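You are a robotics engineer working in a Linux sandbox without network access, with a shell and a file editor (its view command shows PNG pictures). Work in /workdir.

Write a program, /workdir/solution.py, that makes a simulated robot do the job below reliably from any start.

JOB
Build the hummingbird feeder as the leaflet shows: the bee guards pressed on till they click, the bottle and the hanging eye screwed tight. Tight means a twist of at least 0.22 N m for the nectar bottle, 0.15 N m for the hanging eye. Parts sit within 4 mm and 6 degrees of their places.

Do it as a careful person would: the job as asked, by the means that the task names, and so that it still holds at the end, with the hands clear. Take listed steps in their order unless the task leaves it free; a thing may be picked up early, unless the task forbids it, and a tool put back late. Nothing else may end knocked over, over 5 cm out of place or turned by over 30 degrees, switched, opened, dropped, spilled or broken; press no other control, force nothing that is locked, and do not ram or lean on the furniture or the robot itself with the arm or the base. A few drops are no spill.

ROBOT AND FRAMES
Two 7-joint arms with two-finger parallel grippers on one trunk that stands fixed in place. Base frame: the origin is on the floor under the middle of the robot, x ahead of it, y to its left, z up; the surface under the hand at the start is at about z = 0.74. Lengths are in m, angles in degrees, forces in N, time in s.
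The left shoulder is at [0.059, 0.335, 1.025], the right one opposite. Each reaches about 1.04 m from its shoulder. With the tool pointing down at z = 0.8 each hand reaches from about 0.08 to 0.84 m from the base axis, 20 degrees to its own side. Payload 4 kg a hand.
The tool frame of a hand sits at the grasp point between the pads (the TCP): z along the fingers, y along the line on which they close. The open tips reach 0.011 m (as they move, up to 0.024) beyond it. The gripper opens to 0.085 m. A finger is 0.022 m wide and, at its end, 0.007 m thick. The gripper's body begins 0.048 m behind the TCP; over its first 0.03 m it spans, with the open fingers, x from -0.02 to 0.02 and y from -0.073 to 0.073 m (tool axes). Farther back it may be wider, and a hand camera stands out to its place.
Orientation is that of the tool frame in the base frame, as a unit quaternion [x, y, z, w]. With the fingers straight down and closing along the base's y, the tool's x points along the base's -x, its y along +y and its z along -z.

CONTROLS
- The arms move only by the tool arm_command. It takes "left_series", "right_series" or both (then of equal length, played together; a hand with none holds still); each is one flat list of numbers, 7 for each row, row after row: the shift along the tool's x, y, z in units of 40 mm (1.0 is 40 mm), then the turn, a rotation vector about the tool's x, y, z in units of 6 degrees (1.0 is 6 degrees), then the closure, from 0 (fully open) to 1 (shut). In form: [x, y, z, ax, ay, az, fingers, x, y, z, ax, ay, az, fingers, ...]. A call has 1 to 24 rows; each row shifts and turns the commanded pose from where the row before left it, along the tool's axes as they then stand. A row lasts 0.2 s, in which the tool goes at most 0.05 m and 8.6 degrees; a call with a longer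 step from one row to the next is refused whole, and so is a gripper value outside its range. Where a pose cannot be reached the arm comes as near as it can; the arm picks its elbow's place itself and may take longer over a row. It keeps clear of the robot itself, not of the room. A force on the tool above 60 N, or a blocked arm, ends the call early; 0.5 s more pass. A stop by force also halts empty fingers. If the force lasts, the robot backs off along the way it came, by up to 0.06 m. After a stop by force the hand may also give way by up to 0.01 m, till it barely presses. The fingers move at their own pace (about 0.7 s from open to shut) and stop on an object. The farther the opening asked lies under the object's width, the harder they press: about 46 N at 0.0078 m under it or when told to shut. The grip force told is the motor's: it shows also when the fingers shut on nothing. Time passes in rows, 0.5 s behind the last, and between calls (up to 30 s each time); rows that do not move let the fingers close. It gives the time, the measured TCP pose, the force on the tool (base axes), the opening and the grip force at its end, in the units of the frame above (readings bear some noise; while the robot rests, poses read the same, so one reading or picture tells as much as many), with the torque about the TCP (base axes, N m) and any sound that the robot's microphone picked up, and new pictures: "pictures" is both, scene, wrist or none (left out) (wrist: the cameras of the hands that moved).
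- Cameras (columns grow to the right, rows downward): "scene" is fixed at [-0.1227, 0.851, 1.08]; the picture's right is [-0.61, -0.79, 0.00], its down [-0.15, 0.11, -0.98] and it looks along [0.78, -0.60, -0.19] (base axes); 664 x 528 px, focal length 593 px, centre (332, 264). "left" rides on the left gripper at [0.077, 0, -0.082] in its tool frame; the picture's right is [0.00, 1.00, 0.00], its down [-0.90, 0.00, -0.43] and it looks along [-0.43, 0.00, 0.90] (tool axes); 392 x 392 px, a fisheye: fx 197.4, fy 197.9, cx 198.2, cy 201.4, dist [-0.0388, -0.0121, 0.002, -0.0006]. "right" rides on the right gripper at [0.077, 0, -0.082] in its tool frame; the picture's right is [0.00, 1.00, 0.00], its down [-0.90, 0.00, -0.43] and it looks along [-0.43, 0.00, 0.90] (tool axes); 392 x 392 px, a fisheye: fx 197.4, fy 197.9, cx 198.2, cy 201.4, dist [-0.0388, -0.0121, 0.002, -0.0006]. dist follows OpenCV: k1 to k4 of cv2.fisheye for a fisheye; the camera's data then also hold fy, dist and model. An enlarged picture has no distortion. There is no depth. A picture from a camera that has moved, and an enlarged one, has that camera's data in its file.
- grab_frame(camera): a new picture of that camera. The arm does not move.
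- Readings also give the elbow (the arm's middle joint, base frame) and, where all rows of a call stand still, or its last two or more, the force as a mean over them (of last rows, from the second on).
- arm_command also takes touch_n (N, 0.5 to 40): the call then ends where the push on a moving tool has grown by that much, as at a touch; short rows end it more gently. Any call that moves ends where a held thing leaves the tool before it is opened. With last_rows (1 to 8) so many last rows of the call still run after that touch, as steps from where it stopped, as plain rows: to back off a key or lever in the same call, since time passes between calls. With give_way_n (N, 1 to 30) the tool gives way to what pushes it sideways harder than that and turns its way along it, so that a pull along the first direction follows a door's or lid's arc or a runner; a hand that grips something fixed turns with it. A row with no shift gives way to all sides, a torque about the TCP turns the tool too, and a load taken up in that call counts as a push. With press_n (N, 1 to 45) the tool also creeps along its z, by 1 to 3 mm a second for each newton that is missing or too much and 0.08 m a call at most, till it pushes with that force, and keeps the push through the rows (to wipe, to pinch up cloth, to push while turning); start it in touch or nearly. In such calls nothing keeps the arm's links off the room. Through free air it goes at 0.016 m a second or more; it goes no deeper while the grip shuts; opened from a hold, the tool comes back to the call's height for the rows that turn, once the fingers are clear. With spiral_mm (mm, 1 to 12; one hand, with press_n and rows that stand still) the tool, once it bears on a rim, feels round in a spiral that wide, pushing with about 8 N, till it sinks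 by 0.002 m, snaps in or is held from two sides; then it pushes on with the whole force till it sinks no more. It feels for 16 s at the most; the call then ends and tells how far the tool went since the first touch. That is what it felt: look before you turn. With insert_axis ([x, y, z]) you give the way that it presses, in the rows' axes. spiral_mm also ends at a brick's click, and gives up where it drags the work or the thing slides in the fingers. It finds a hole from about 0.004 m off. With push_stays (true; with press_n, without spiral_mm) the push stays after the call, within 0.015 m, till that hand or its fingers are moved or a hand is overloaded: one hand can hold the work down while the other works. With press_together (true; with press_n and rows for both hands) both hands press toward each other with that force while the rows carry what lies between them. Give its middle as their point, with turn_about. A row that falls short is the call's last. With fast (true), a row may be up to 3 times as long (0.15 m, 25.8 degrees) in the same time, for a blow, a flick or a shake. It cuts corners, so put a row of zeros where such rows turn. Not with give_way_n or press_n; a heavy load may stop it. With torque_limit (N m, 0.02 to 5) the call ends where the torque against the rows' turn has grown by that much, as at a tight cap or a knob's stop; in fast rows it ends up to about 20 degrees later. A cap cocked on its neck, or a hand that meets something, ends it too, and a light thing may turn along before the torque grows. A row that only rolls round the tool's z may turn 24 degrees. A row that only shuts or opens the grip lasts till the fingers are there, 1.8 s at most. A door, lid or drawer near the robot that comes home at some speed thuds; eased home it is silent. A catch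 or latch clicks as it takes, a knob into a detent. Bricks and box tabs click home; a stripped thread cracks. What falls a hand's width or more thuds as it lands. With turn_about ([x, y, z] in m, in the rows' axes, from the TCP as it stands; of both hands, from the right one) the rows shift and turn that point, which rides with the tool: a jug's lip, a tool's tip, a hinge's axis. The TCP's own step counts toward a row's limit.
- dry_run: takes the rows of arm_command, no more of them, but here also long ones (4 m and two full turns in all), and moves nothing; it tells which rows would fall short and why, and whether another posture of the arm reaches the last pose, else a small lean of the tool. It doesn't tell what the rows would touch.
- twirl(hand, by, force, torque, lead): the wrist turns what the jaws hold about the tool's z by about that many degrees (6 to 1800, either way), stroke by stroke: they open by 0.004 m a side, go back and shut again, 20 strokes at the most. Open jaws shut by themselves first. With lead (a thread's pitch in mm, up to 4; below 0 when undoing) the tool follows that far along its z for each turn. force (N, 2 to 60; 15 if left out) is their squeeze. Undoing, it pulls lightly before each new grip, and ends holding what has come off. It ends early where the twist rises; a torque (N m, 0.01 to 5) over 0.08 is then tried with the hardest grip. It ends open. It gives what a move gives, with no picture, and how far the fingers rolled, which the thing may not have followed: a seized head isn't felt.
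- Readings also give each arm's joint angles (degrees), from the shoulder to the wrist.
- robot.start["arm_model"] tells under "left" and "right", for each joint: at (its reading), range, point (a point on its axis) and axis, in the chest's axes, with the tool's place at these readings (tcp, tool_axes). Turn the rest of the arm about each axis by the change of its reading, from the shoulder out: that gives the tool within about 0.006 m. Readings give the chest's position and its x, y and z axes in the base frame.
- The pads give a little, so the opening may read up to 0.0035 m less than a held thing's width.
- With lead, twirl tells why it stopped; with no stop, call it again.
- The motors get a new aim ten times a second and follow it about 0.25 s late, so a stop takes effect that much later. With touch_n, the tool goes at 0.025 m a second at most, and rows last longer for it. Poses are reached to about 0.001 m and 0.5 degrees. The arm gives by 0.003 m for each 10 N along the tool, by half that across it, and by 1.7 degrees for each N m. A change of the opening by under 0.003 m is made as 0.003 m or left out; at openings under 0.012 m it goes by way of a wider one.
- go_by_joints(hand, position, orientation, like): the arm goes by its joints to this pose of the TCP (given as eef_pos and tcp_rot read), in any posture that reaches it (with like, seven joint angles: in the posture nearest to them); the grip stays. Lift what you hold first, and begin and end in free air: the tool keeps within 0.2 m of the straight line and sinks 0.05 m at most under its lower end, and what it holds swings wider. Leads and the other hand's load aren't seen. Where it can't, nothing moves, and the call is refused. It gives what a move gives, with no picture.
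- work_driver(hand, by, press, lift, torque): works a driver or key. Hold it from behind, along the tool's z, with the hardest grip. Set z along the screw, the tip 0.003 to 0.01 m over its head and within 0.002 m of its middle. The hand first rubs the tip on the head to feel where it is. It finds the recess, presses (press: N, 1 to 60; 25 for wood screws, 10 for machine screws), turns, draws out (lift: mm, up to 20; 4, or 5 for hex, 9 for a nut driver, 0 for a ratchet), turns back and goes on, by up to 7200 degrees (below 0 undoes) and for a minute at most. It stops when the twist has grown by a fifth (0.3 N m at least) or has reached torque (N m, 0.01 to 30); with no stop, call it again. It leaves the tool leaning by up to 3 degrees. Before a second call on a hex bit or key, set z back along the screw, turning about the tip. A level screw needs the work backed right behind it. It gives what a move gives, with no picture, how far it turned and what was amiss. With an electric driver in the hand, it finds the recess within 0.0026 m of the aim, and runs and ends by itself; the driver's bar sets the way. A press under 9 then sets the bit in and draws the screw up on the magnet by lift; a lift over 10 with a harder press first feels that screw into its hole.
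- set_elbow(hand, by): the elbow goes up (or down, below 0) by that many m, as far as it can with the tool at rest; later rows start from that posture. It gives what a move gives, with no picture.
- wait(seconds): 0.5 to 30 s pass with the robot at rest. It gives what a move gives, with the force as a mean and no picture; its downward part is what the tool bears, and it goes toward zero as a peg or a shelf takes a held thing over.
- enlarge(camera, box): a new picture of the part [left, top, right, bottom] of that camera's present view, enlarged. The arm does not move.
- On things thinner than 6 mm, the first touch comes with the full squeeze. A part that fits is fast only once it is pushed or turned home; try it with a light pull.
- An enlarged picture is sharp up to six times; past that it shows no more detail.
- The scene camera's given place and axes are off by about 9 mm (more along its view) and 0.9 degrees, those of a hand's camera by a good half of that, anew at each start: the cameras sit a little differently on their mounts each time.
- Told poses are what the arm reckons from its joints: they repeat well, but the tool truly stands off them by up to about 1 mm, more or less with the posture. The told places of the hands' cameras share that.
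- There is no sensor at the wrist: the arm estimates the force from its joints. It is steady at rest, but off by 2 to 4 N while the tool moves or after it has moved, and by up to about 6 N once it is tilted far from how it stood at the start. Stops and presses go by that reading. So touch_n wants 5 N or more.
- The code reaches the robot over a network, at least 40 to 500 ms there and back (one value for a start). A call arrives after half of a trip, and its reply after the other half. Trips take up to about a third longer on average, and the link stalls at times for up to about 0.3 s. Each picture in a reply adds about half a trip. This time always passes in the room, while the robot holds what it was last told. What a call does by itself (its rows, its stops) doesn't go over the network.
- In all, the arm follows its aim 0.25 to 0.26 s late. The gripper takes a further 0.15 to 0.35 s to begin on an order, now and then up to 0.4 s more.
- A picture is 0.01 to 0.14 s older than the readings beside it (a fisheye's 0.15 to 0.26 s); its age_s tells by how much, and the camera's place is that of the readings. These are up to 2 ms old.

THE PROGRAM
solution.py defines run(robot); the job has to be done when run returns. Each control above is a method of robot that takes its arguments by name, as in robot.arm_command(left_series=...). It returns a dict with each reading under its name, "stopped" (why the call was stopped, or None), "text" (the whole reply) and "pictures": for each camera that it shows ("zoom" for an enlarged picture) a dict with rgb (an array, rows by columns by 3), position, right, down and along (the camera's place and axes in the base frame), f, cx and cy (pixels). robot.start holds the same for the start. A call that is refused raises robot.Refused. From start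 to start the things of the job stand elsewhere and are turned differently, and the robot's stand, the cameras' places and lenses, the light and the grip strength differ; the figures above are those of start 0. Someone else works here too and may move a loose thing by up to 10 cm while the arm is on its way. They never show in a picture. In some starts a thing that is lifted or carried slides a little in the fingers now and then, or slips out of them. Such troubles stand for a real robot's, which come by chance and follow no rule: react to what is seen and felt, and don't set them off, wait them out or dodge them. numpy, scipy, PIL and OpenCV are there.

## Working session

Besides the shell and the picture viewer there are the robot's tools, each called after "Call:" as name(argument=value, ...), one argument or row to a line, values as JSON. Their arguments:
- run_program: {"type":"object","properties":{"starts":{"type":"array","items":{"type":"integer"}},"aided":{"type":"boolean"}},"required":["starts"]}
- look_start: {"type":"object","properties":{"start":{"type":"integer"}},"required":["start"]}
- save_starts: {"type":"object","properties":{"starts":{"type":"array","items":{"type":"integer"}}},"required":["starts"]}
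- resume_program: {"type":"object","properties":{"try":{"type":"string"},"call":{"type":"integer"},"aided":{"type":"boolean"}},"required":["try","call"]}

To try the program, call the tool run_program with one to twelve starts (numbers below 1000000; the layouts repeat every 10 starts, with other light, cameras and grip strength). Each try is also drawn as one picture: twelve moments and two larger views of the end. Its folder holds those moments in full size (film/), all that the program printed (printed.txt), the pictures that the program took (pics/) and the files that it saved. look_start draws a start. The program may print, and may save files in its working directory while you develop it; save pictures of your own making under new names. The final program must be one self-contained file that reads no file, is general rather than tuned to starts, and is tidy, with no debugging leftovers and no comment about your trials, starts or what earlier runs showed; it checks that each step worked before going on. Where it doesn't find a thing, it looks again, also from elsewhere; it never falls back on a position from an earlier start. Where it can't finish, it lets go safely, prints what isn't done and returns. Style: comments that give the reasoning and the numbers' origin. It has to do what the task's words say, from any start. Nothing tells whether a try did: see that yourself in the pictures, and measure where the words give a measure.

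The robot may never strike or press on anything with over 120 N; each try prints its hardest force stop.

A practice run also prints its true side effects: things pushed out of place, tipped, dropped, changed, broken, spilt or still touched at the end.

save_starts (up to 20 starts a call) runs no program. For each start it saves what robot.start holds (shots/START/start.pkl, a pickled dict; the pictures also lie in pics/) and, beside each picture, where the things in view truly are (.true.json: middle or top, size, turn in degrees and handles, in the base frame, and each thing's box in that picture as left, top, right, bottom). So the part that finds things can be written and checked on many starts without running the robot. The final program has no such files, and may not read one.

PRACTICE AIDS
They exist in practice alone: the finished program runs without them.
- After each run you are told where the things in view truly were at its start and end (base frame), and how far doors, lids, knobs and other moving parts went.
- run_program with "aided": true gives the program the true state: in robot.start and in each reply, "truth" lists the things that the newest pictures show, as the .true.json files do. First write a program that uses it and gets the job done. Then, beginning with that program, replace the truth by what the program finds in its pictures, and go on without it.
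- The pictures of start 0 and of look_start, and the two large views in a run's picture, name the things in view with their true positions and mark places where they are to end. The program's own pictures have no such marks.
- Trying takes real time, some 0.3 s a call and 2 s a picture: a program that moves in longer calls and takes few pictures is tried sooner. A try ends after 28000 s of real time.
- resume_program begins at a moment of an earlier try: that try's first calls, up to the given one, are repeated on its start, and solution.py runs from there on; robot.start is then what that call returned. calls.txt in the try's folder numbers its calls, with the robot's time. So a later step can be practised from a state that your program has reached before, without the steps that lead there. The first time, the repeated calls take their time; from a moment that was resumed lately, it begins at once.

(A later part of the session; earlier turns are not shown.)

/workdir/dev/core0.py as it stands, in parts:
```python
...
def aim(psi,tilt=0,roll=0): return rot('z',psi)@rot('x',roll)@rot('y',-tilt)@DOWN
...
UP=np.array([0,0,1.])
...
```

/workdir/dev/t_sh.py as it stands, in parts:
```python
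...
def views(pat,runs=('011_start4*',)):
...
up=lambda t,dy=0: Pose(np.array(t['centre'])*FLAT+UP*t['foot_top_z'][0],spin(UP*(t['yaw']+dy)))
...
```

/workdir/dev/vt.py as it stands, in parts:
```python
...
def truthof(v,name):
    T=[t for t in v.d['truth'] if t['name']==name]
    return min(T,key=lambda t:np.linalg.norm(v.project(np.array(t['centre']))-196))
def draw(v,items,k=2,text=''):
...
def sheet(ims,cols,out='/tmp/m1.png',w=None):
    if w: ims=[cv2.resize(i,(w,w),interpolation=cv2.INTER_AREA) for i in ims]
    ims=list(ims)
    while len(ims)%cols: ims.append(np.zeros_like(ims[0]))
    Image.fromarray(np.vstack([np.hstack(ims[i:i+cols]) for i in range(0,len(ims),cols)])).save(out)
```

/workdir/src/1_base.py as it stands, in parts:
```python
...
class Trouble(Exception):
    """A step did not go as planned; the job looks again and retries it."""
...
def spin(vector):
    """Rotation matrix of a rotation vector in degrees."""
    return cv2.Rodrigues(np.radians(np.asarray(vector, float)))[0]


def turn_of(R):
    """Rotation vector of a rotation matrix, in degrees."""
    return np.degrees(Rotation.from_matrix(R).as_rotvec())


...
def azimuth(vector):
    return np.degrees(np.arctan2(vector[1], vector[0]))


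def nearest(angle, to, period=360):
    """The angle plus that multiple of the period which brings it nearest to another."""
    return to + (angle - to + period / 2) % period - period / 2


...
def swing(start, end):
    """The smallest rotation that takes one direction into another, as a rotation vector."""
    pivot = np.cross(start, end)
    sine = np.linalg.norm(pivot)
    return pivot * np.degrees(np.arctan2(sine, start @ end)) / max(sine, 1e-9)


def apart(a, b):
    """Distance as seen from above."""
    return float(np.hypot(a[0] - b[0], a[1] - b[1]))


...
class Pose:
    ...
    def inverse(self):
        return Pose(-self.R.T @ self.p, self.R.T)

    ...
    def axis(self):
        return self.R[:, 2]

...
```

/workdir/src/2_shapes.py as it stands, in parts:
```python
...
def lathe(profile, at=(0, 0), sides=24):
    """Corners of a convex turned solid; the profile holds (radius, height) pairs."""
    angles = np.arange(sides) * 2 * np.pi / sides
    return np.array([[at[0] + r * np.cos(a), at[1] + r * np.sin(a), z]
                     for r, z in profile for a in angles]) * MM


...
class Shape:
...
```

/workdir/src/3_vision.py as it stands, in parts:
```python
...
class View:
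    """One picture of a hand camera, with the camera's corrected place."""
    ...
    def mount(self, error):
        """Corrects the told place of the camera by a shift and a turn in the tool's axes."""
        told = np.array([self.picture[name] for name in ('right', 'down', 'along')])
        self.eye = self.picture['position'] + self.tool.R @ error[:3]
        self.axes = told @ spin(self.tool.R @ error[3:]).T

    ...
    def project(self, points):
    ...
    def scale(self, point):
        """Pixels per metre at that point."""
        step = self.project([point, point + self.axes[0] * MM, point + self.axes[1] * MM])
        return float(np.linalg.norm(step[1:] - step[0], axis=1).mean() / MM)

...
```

```bash
cd /workdir && cat > src/5_arm.py <<'E'
# -------------------------------------------------------------------- arms

class Link:
    """Passes calls to the robot and keeps its latest readings and the sounds heard."""

    def __init__(self, robot):
        self.robot, self.readings, self.sounds = robot, robot.start, ''

    def call(self, control, **arguments):
        try:
            reply = getattr(self.robot, control)(**arguments)
        except self.robot.Refused as refusal:
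            raise Trouble(f'{control} was refused: {refusal}') from None
        if 'clock' in reply:
            self.readings = reply
        self.sounds += ''.join(line for line in reply['text'].splitlines() if line.startswith('heard'))
        return reply


class Arm:
    """One arm with its hand and camera."""
    UPPER_ARM, FOREARM, HAND = 0.4208, 0.3144, 0.3095   # between the joints of robot.start['arm_model']
    FULL_OPENING = 0.0855

    def __init__(self, link, name):
        self.link, self.name = link, name
        self.side = 1 if name == 'left' else -1
        self.shoulder = np.array([0.059, 0.335 * self.side, 1.025])
        self.goal = self.pose        # rows are steps from the commanded pose, so it is reckoned along
        self.asked = self.FULL_OPENING
        self.load = self.hold = None   # the part in the fingers, and its pose in the tool's frame
        self.mount = np.zeros(6)
        self.fisheye = View(link.readings['pictures'][name], self.pose, self.opening, self.mount)

    def read(self, name):
        return np.array(self.link.readings[f'{self.name}_{name}'], float)

    @property
    def pose(self):
        return Pose(self.read('eef_pos'), Rotation.from_quat(self.read('tcp_rot')).as_matrix())

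    @property
    def opening(self):
        return float(self.read('opening'))

    def heading(self, point):
        return azimuth(point - self.shoulder)

    def posture(self, pose):
        """With the elbow up: the wrist's place and its three joint angles, counted as on the left arm."""
        wrist = pose.p - self.HAND * pose.axis
        span = np.linalg.norm(wrist - self.shoulder)
        bend = np.arccos(min(1, max(-1, (self.FOREARM ** 2 + span ** 2 - self.UPPER_ARM ** 2)
                                    / (2 * self.FOREARM * span))))
        pitch = np.degrees(np.arccos((wrist[2] - self.shoulder[2]) / span) + bend)
        M = spin((0, -pitch, 0)) @ spin(-UP * self.heading(wrist)) @ pose.R * [-1, -1, 1]
        j6 = np.copysign(np.degrees(np.arccos(min(1, max(-1, M[2, 2])))), M[0, 2])
        # In a straight wrist only the sum of joints 5 and 7 counts.
        j5 = np.degrees(np.arctan(M[1, 2] / (M[0, 2] or 1e-9))) * min(1, abs(j6) / 20)
        twist = np.degrees(np.arctan2(M[1, 0] - M[0, 1], M[0, 0] + M[1, 1]))
        return wrist, j5, j6, nearest(twist - j5, 0)

    def strain(self, *poses):
        """0 if all poses are easy, 1 at the edge of what the arm can do, infinite beyond it."""
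        ease = 1
        for pose in poses:
            wrist, _, j6, j7 = self.posture(pose)
            span = np.linalg.norm(wrist - self.shoulder)
            # The arm is straight at 0.735 m, joints 6 and 7 end at 117 and 175, and the trunk has to be cleared.
            ease = min(ease, (0.722 - span) / 0.08, (span - 0.3) / 0.06, (110 - abs(j6)) / 25, (160 - abs(j7)) / 70,
                       (np.hypot(*wrist[:2]) - 0.29) / 0.06, (self.side * wrist[1] + 0.25) / 0.1)
            if ease < 0:
                return np.inf
        return 1 - ease

    def between(self, start, end):
        """Poses a row apart from start to end, rolling the way that the wrist can go."""
        ends = []
        for pose in (start, end):
            wrist, _, _, j7 = self.posture(pose)
            lean = swing(-UP, pose.axis)
            roll = nearest(azimuth((spin(-lean) @ pose.R)[:, 0]), self.heading(wrist) - j7)
            ends.append(np.array([*pose.p, *lean[:2], roll]))
        change = ends[1] - ends[0]
        count = int(max(np.linalg.norm(change[:3]) / 0.042, np.linalg.norm(change[3:]) / 7.5)) + 1
        return [Pose(x[:3], spin((x[3], x[4], 0)) @ aim(x[5])) for x in np.linspace(*ends, count + 1)]

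    def rows(self, poses, step=0.048, turn=8.4):
        """The rows, each a shift and a turn, that lead from the commanded pose through these."""
        rows = []
        for start, end in zip([self.goal, *poses], poses):
            move = start.inverse() @ end
            vector = turn_of(move.R)
            count = int(max(np.linalg.norm(move.p) / step, np.linalg.norm(vector) / turn)) + 1
            rows += [np.append(spin(-vector * k / count) @ move.p, vector) / count for k in range(count)]
        return rows

    def series(self, rows):
        closure = 1 - self.asked / self.FULL_OPENING
        units = [0.04] * 3 + [6] * 3
        return {f'{self.name}_series': [round(float(x), 6) for row in rows for x in (*(row / units), closure)]}

    def reaches(self, poses):
        """Whether the arm, from its present posture, can follow these poses."""
        every = len(poses) // 22 + 1
        rows = self.rows(poses[::-every][::-1], 4, 360)
        return 'fall short' not in self.link.call('dry_run', **self.series(rows))['text']

    def play(self, rows, **options):
        """Plays the rows, and tells whether the touch asked for ended them."""
        for first in range(0, len(rows), 24):
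            start, some = self.goal, rows[first:first + 24]
            reply = self.link.call('arm_command', **self.series(some), **options)
            for row in some:
                self.goal = self.goal @ Pose(row[:3], spin(row[3:]))
            if reply['stopped'] and "on the row's line" in reply['stopped']:
                line = self.goal.p - start.p
                self.goal = Pose(start.p + line * (line @ (self.pose.p - start.p)) / (line @ line), self.goal.R)
                return True
            if reply['stopped'] or 'out of reach' in reply['text']:
                self.goal = self.pose
                raise Trouble(reply['stopped'] or f'the {self.name} hand fell short')
        return False

    def glide(self, *poses, step=0.048):
        """Moves through free air. The next move makes up for the error that friction leaves in this one."""
        self.play(self.rows(poses, step) + [np.zeros(6)])
        error = self.goal.inverse() @ self.pose
        if np.linalg.norm(turn_of(error.R)) > 4 or np.linalg.norm(error.p) > 0.008:
            self.relax()
            raise Trouble(f'the {self.name} hand was held up')
        self.goal = Pose(self.pose.p, self.goal.R)

    def home_in(self, pose, tolerance):
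        """Goes to the pose, again if it is missed sideways by more than the tolerance."""
        for _ in range(3):
            self.glide(pose, step=0.02)
            if apart(self.pose.p, pose.p) < tolerance:
                break

    def lower(self, depth, step=0.004):
        """Goes straight down by that much at the most, and tells whether it touched something."""
        return self.play(self.rows([self.goal + -UP * depth], step), touch_n=6)

    def push(self, shift):
        """Shifts the commanded pose; against something firm the arm gives, by about 1 mm for 1.4 N."""
        self.play(self.rows([self.goal + shift]))

    def relax(self):
        """Takes all force off the tool, so that it does not jump when the fingers open."""
        self.play(self.rows([self.pose]))

    def roll(self, by, lead=0.0):
        """Turns about the tool's z, following a thread of that pitch."""
        count = int(abs(by) / 23) + 1
        self.play([np.array([0, 0, lead * by / 360, 0, 0, by]) / count] * count)

    def grip(self, opening):
        self.asked = opening
        self.play([np.zeros(6)])

    def jump(self, pose):
        """Goes to the pose by the joints, into the posture with the elbow up."""
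        wrist, j5, j6, j7 = self.posture(pose)
        like = [-self.side * self.heading(wrist), 30, 0, 90, self.side * j5, j6, self.side * j7]
        reply = self.link.call('go_by_joints', hand=self.name, position=pose.p.tolist(), like=[float(x) for x in like],
                               orientation=Rotation.from_matrix(pose.R).as_quat().tolist())
        self.goal = self.pose if reply['stopped'] else pose
        if reply['stopped']:
            raise Trouble(reply['stopped'])

    def viewpoint(self, point, side, tilt, distance):
        """The tool's pose from which the camera looks straight at the point."""
        R = aim(side, tilt)
        return Pose(point - R @ (np.array([0.077, 0, -0.082]) + distance * np.array([-0.43, 0, 0.9])), R)

    def picture(self, box=None):
        """A new view from this hand: the whole fisheye picture, or that box of it enlarged."""
        if box is None:
            picture = self.link.call('grab_frame', camera=self.name)['pictures'][self.name]
        else:
            picture = self.link.call('enlarge', camera=self.name, box=[int(x) for x in box])['pictures']['zoom']
        return View(picture, self.pose, self.opening, self.mount)

    def look(self, point, radius):
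        """A view of that ball, enlarged if it lies within 50 degrees of the lens's axis."""
        self.fisheye.mount(self.mount)
        point = (self.fisheye.tool @ self.pose.inverse())(point)
        pixel, half = self.fisheye.project(point), max(radius * self.fisheye.scale(point), 28)
        if np.linalg.norm(pixel - self.fisheye.middle) + 1.2 * half > 170:
            return self.picture()
        return self.picture(np.rint([*(pixel - half), *(pixel + half)]))


E
cat > /tmp/t.py <<'E'
import glob,time
exec(''.join(open(f).read() for f in sorted(glob.glob('/workdir/src/[12345]_*.py'))))
G={}
exec(open('dev/core0.py').read()+open('dev/explib.py').read(),G)
a=Arm.__new__(Arm);a.side=1;a.shoulder=np.array([0.059,0.335,1.025])
rng=np.random.default_rng(0)
for i in range(8):
    P=Pose(np.array([rng.uniform(.5,.7),rng.uniform(0,.4),0.8]),aim(rng.uniform(-180,180),rng.uniform(-45,57)))
    w,j5,j6,j7=a.posture(P);print(np.round(G['wrist']('left',P.p,P.R),1),np.round([j5,j6,j7],1),a.strain(P))
t=time.time()
for i in range(1000): a.strain(P)
print(time.time()-t)
E
python3 /tmp/t.py
```

```text
[ 0.5 93.8 33.1 42. ] [ -86.2  -33.1 -138. ] 0.6862080552339056
[  0.5  54.5  25.7 -93.6] [ 54.5  25.7 -93.6] 0.05153009651980567
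[  0.5 -57.5  56.4 -44. ] [-57.5  56.4 -44. ] 0
[  0.7 -30.4  62.6 -84.7] [-30.4  62.6 -84.7] 0.2010032123243416
[ 0.6  1.8 63.2 59.5] [ 1.8 63.2 59.5] 0
[   0.6   24.6   56.  -121.1] [  24.6   56.  -121.1] 0.4438681069416658
[  0.8 -15.2 140.2 161.4] [-15.2 140.2 161.4] inf
[  0.6  -6.   57.5 -69.2] [ -6.   57.5 -69.2] 0
0.06378722190856934
```

```bash
cd /workdir && python3 - <<'E'
s=open('src/5_arm.py').read()
s=s.replace("""            wrist, _, j6, j7 = self.posture(pose)
            span""","""            wrist, j5, j6, j7 = self.posture(pose)
            span""")
s=s.replace("""            ease = min(ease, (0.722 - span) / 0.08, (span - 0.3) / 0.06, (110 - abs(j6)) / 25, (160 - abs(j7)) / 70,
                       (np.hypot(*wrist[:2]) - 0.29) / 0.06, (self.side * wrist[1] + 0.25) / 0.1)
""","""            ease = min(ease, (0.722 - span) / 0.08, (span - 0.3) / 0.06, (110 - abs(j6)) / 25,
                       (160 - max(abs(j7), abs(j5 + j7))) / 70,
                       (np.hypot(*wrist[:2]) - 0.29) / 0.06, (self.side * wrist[1] + 0.25) / 0.1)
""")
s=s.replace("""            wrist, _, _, j7 = self.posture(pose)
            lean = swing(-UP, pose.axis)
            roll = nearest(azimuth((spin(-lean) @ pose.R)[:, 0]), self.heading(wrist) - j7)
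""","""            wrist, j5, _, j7 = self.posture(pose)
            lean = swing(-UP, pose.axis)
            roll = nearest(azimuth((spin(-lean) @ pose.R)[:, 0]), self.heading(wrist) - j5 - j7)
""")
open('src/5_arm.py','w').write(s)
E
cat > /tmp/t.py <<'E'
import sys;sys.path[:0]=['/workdir/dev','/workdir']
from t_sh import *
ims=[]
# in-hand and target fits on existing pictures
def inhand(v,name,shape,reach=0.004,spread=None,turns=(0,),dy=0):
    t=truthof(v,name);g=up(t,dy);f=fit(v,shape,g,reach,turns,spread)
    return f,g
for pat,name,shape in (('guard_before','bee guard',GUARD),('flower_before','feeder flower',FLOWER),('gasket_held','gasket',GASKET),('ring_held','perch ring',RING)):
    for v in views(pat):
        T=[t for t in v.d['truth'] if t['name']==name];t=min(T,key=lambda t:np.linalg.norm(np.array(t['centre'])-v.tool.p))
        g=up(t,-18 if shape is RING else 0);f=fit(v,shape,g,0.004)
        l=v.tool.inverse()(f.pose(shape.middle))
        print(pat,v.d['file'][9:16],'sup %.2f'%f.support,f.seen,'err',((f.pose.p-g.p)*1e3).round(1)[:2],'tool',(l*1e3).round(1))
        if pat=='guard_before': ims.append(draw(v,[(shape,f.pose)],1))
sheet(ims,4)
E
python3 /tmp/t.py
```

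```text
guard_before start41 sup 0.71 59 err [ 0.5 -0.9] tool [-3.2  1.  22.8]
guard_before start41 sup 0.59 55 err [ 0.7 -0.6] tool [-1.9  0.9 20.6]
guard_before start41 sup 0.77 54 err [ 0.5 -1. ] tool [-6.4  1.2 17.8]
guard_before start44 sup 0.58 56 err [-0.4 -0.6] tool [-1.1  0.9 19.6]
guard_before start44 sup 0.57 60 err [-1.2  0.9] tool [-4.6 -0.2 20.9]
guard_before start44 sup 0.68 55 err [-0.9 -0.5] tool [-6.5  1.3 16.9]
guard_before start46 sup 0.63 50 err [-1.9  1. ] tool [-7.1  0.3 17.2]
guard_before start46 sup 0.70 56 err [-1.4  0.8] tool [-7.3  0.2 22.3]
guard_before start46 sup 0.72 52 err [-1.4 -0.3] tool [-4.4  0.4 18.1]
guard_before start47 sup 0.64 63 err [-0.5 -0. ] tool [ 0.1  0.3 19.5]
guard_before start47 sup 0.65 60 err [-0.3 -0.3] tool [-3.3  0.5 22.3]
guard_before start47 sup 0.71 58 err [-0.1 -0.4] tool [-1.5  0.5 21.4]
flower_before start41 sup 0.43 140 err [ 2.2 -0.6] tool [ 2.   1.1 21.2]
flower_before start41 sup 0.82 171 err [ 0.6 -1. ] tool [-6.3  1.1 23.7]
flower_before start41 sup 0.76 167 err [ 1.  -0.8] tool [-1.6  1.1 24. ]
flower_before start44 sup 0.71 127 err [-0.9 -0.3] tool [-1.5  1.9 19.8]
flower_before start44 sup 0.71 160 err [-1.1 -0.9] tool [-6.4  1.1 21. ]
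flower_before start44 sup 0.77 123 err [-1.5 -0.3] tool [-4.1  1.3 18.7]
flower_before start46 sup 0.65 135 err [-2.  -0.3] tool [-2.7  0.4 21.8]
flower_before start46 sup 0.84 150 err [-1.3  0.3] tool [-7.6  0.4 21.5]
flower_before start46 sup 0.84 155 err [-0.9 -0.1] tool [-6.6 -0.  21.9]
flower_before start47 sup 0.83 144 err [-1.  -0.2] tool [-0.2  0.9 21.1]
flower_before start47 sup 0.85 172 err [-0.1 -0.3] tool [-5.7  1.2 22.5]
flower_before start47 sup 0.69 155 err [-0.6 -0.4] tool [-2.5  0.8 22.7]
gasket_held start41 sup 0.90 200 err [2.  0.4] tool [  1.8 -13.5  24.3]
gasket_held start44 sup 0.94 181 err [-1.1 -0.6] tool [ -0.1 -13.1  23.7]
gasket_held start46 sup 0.88 175 err [-1.8 -0.2] tool [ -1.3 -14.2  24.7]
gasket_held start47 sup 0.83 193 err [-0.2 -0.8] tool [ -0.1 -13.8  23. ]
ring_held start41 sup 0.58 264 err [ 0.6 -2.1] tool [  2.2 -97.9  20.5]
ring_held start44 sup 0.48 261 err [3.5 1.1] tool [   1.5 -101.9   21.5]
ring_held start46 sup 0.59 226 err [1.  2.9] tool [   0.  -101.3   20.3]
ring_held start47 sup 0.55 263 err [2.6 0.2] tool [   0.7 -100.    20.3]
```

View /tmp/m1.png

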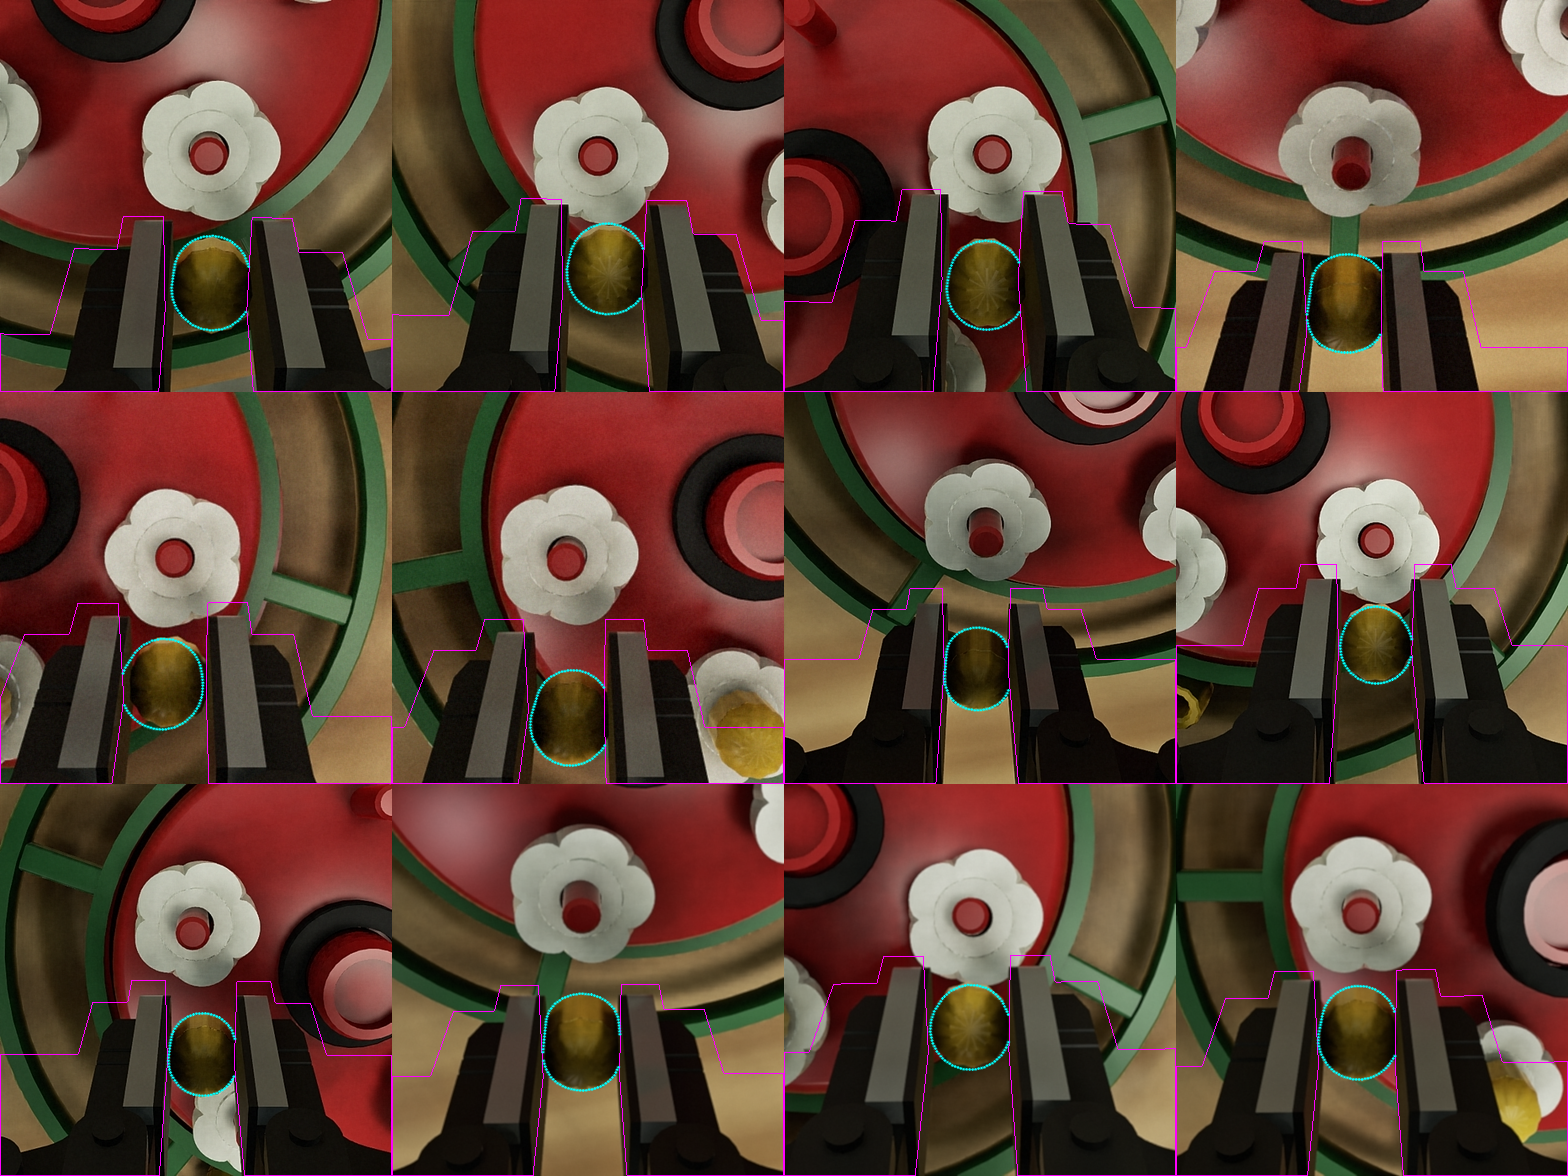

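```bash
cd /workdir && cat > /tmp/t.py <<'E'
import sys;sys.path[:0]=['/workdir/dev','/workdir']
from t_sh import *
ims=[]
for v in views('ring_held'):
    t=truthof(v,'perch ring');g=up(t,-18);f=fit(v,RING,g,0.004,spread=[.005,.005,.003,3,3,3]);print('ring',f.support,f.pose.lean,t['tilt'],((f.pose(RING.middle)-t['centre'])*1e3).round(1))
CAP=Shape({'red':[lathe([(20.5,115)],sides=32)],'yellow':[lathe([(3,118),(3,144),(2.4,145)],sides=16)]})
R=('009_start*','010_start0','010_start10')
for pat,name,shape,sp,turns in (('bottle_grip','nectar bottle',CAP,[.02,.02,.01,0,0,0],(0,)),('bottle_top','nectar bottle',CAP,[.02,.02,.01,0,0,0],(0,)),('bottle_top','nectar bottle',BOTTLE,[.02,.02,.01,0,0,0],(0,)),('moat_held','ant moat',MOAT,[.02,.02,.01,0,0,0],(0,)),('moat_on','nectar bottle',STUD,None,(0,)),('eye_held','hanging eye',EYE,[.02,.02,.01,0,0,5],(0,)),('eye_over','hanging eye',EYE,[.02,.02,.01,0,0,5],(0,))):
    V=[v for v in views(pat,R) if 'nectar bottle_grip' not in v.d['file']];n=0
    for v in V:
        try:t=truthof(v,name)
        except ValueError: continue
        if t['tilt']>20: continue
        g=up(t)
        if shape is EYE: g=Pose(g.p,spin(UP*(v.tool.yaw+90)))
        f=fit(v,shape,g,0.012,turns,sp);f=fit(v,shape,f.pose,0.002,turns,sp)
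        print(pat,v.d['file'][5:16],'sup %.2f'%f.support,f.seen,'err',((f.pose.p-g.p)*1e3).round(1))
        if n<3: ims.append(draw(v,[(shape,f.pose)],1));n+=1
    while n<3: ims.append(np.zeros((392,392,3),np.uint8));n+=1
sheet(ims,6,w=330)
E
python3 /tmp/t.py
```

```text
ring 0.7502938508987427 1.6655287263237248 0 [-0.  -2.1  3.8]
ring 0.7644060850143433 1.0057090285577137 0 [-0.9  0.1  3.2]
ring 0.8325991034507751 1.437240852409393 0 [-0.9 -0.1  2. ]
ring 0.7715328931808472 0.6027417938023681 0 [ 0.1 -0.6  3.1]
bottle_grip 009_start0/ sup 0.54 145 err [ 2.1 -6.8 -5.5]
bottle_grip 009_start10 sup 0.39 146 err [2.6 1.8 2.4]
bottle_grip 009_start20 sup 0.57 139 err [  1.7  -1.3 -10.4]
bottle_grip 009_start30 sup 0.40 138 err [-7.7 -2.6 -2.7]
bottle_grip 010_start0/ sup 0.56 140 err [ 2.8 -7.1 -5.9]
bottle_grip 010_start10 sup 0.36 140 err [-5.5 -6.4 -5.3]
bottle_top 009_start0/ sup 0.62 124 err [  6.  -12.5 -20.1]
bottle_top 009_start10 sup 0.58 123 err [  8.5 -10.2 -20.4]
bottle_top 009_start20 sup 0.64 124 err [  3.8  -4.4 -23.3]
bottle_top 009_start30 sup 0.62 124 err [ -5.3 -10.4 -21.5]
bottle_top 010_start0/ sup 0.64 123 err [  4.6 -12.6 -19.3]
bottle_top 009_start0/ sup 0.41 277 err [ 1.6 -4.6 -4.3]
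bottle_top 009_start10 sup 0.24 284 err [ 3.3 -2.   1.3]
bottle_top 009_start20 sup 0.39 273 err [-0.5  3.6 -6.6]
bottle_top 009_start30 sup 0.36 275 err [-8.5 -2.8 -5.6]
bottle_top 010_start0/ sup 0.41 275 err [ 0.5 -4.9 -4.4]
moat_held 009_start0/ sup 0.62 277 err [-4.   1.1 -2.5]
moat_held 009_start10 sup 0.64 276 err [-5.1 -3.5 -2.5]
moat_held 009_start20 sup 0.61 274 err [ 1.9 -0.7 -4.7]
moat_held 009_start30 sup 1.00 15 err [ -3.9 -10.3  -5.2]
moat_on 009_start0/ sup 0.63 26 err [-1.3  1.4  0. ]
moat_on 009_start10 sup 0.65 26 err [-4.1 -2.9  0. ]
moat_on 009_start20 sup 0.64 27 err [ 5.8 -1.9  0. ]
moat_on 009_start30 sup 0.86 28 err [-7.5 -4.8  0. ]
eye_held 009_start0/ sup 0.26 124 err [27.3  6.4 16.8]
eye_held 009_start10 sup 0.61 173 err [-3.7 -4.4 -1.3]
eye_held 009_start20 sup 0.57 79 err [ 3.2 -0.7 -3. ]
eye_over 009_start0/ sup 0.29 156 err [25.1  5.9 14.9]
eye_over 009_start10 sup 0.59 111 err [-0.6 -3.9  3.5]
eye_over 009_start20 sup 0.28 100 err [ 5.2 -0.2  0.2]
```

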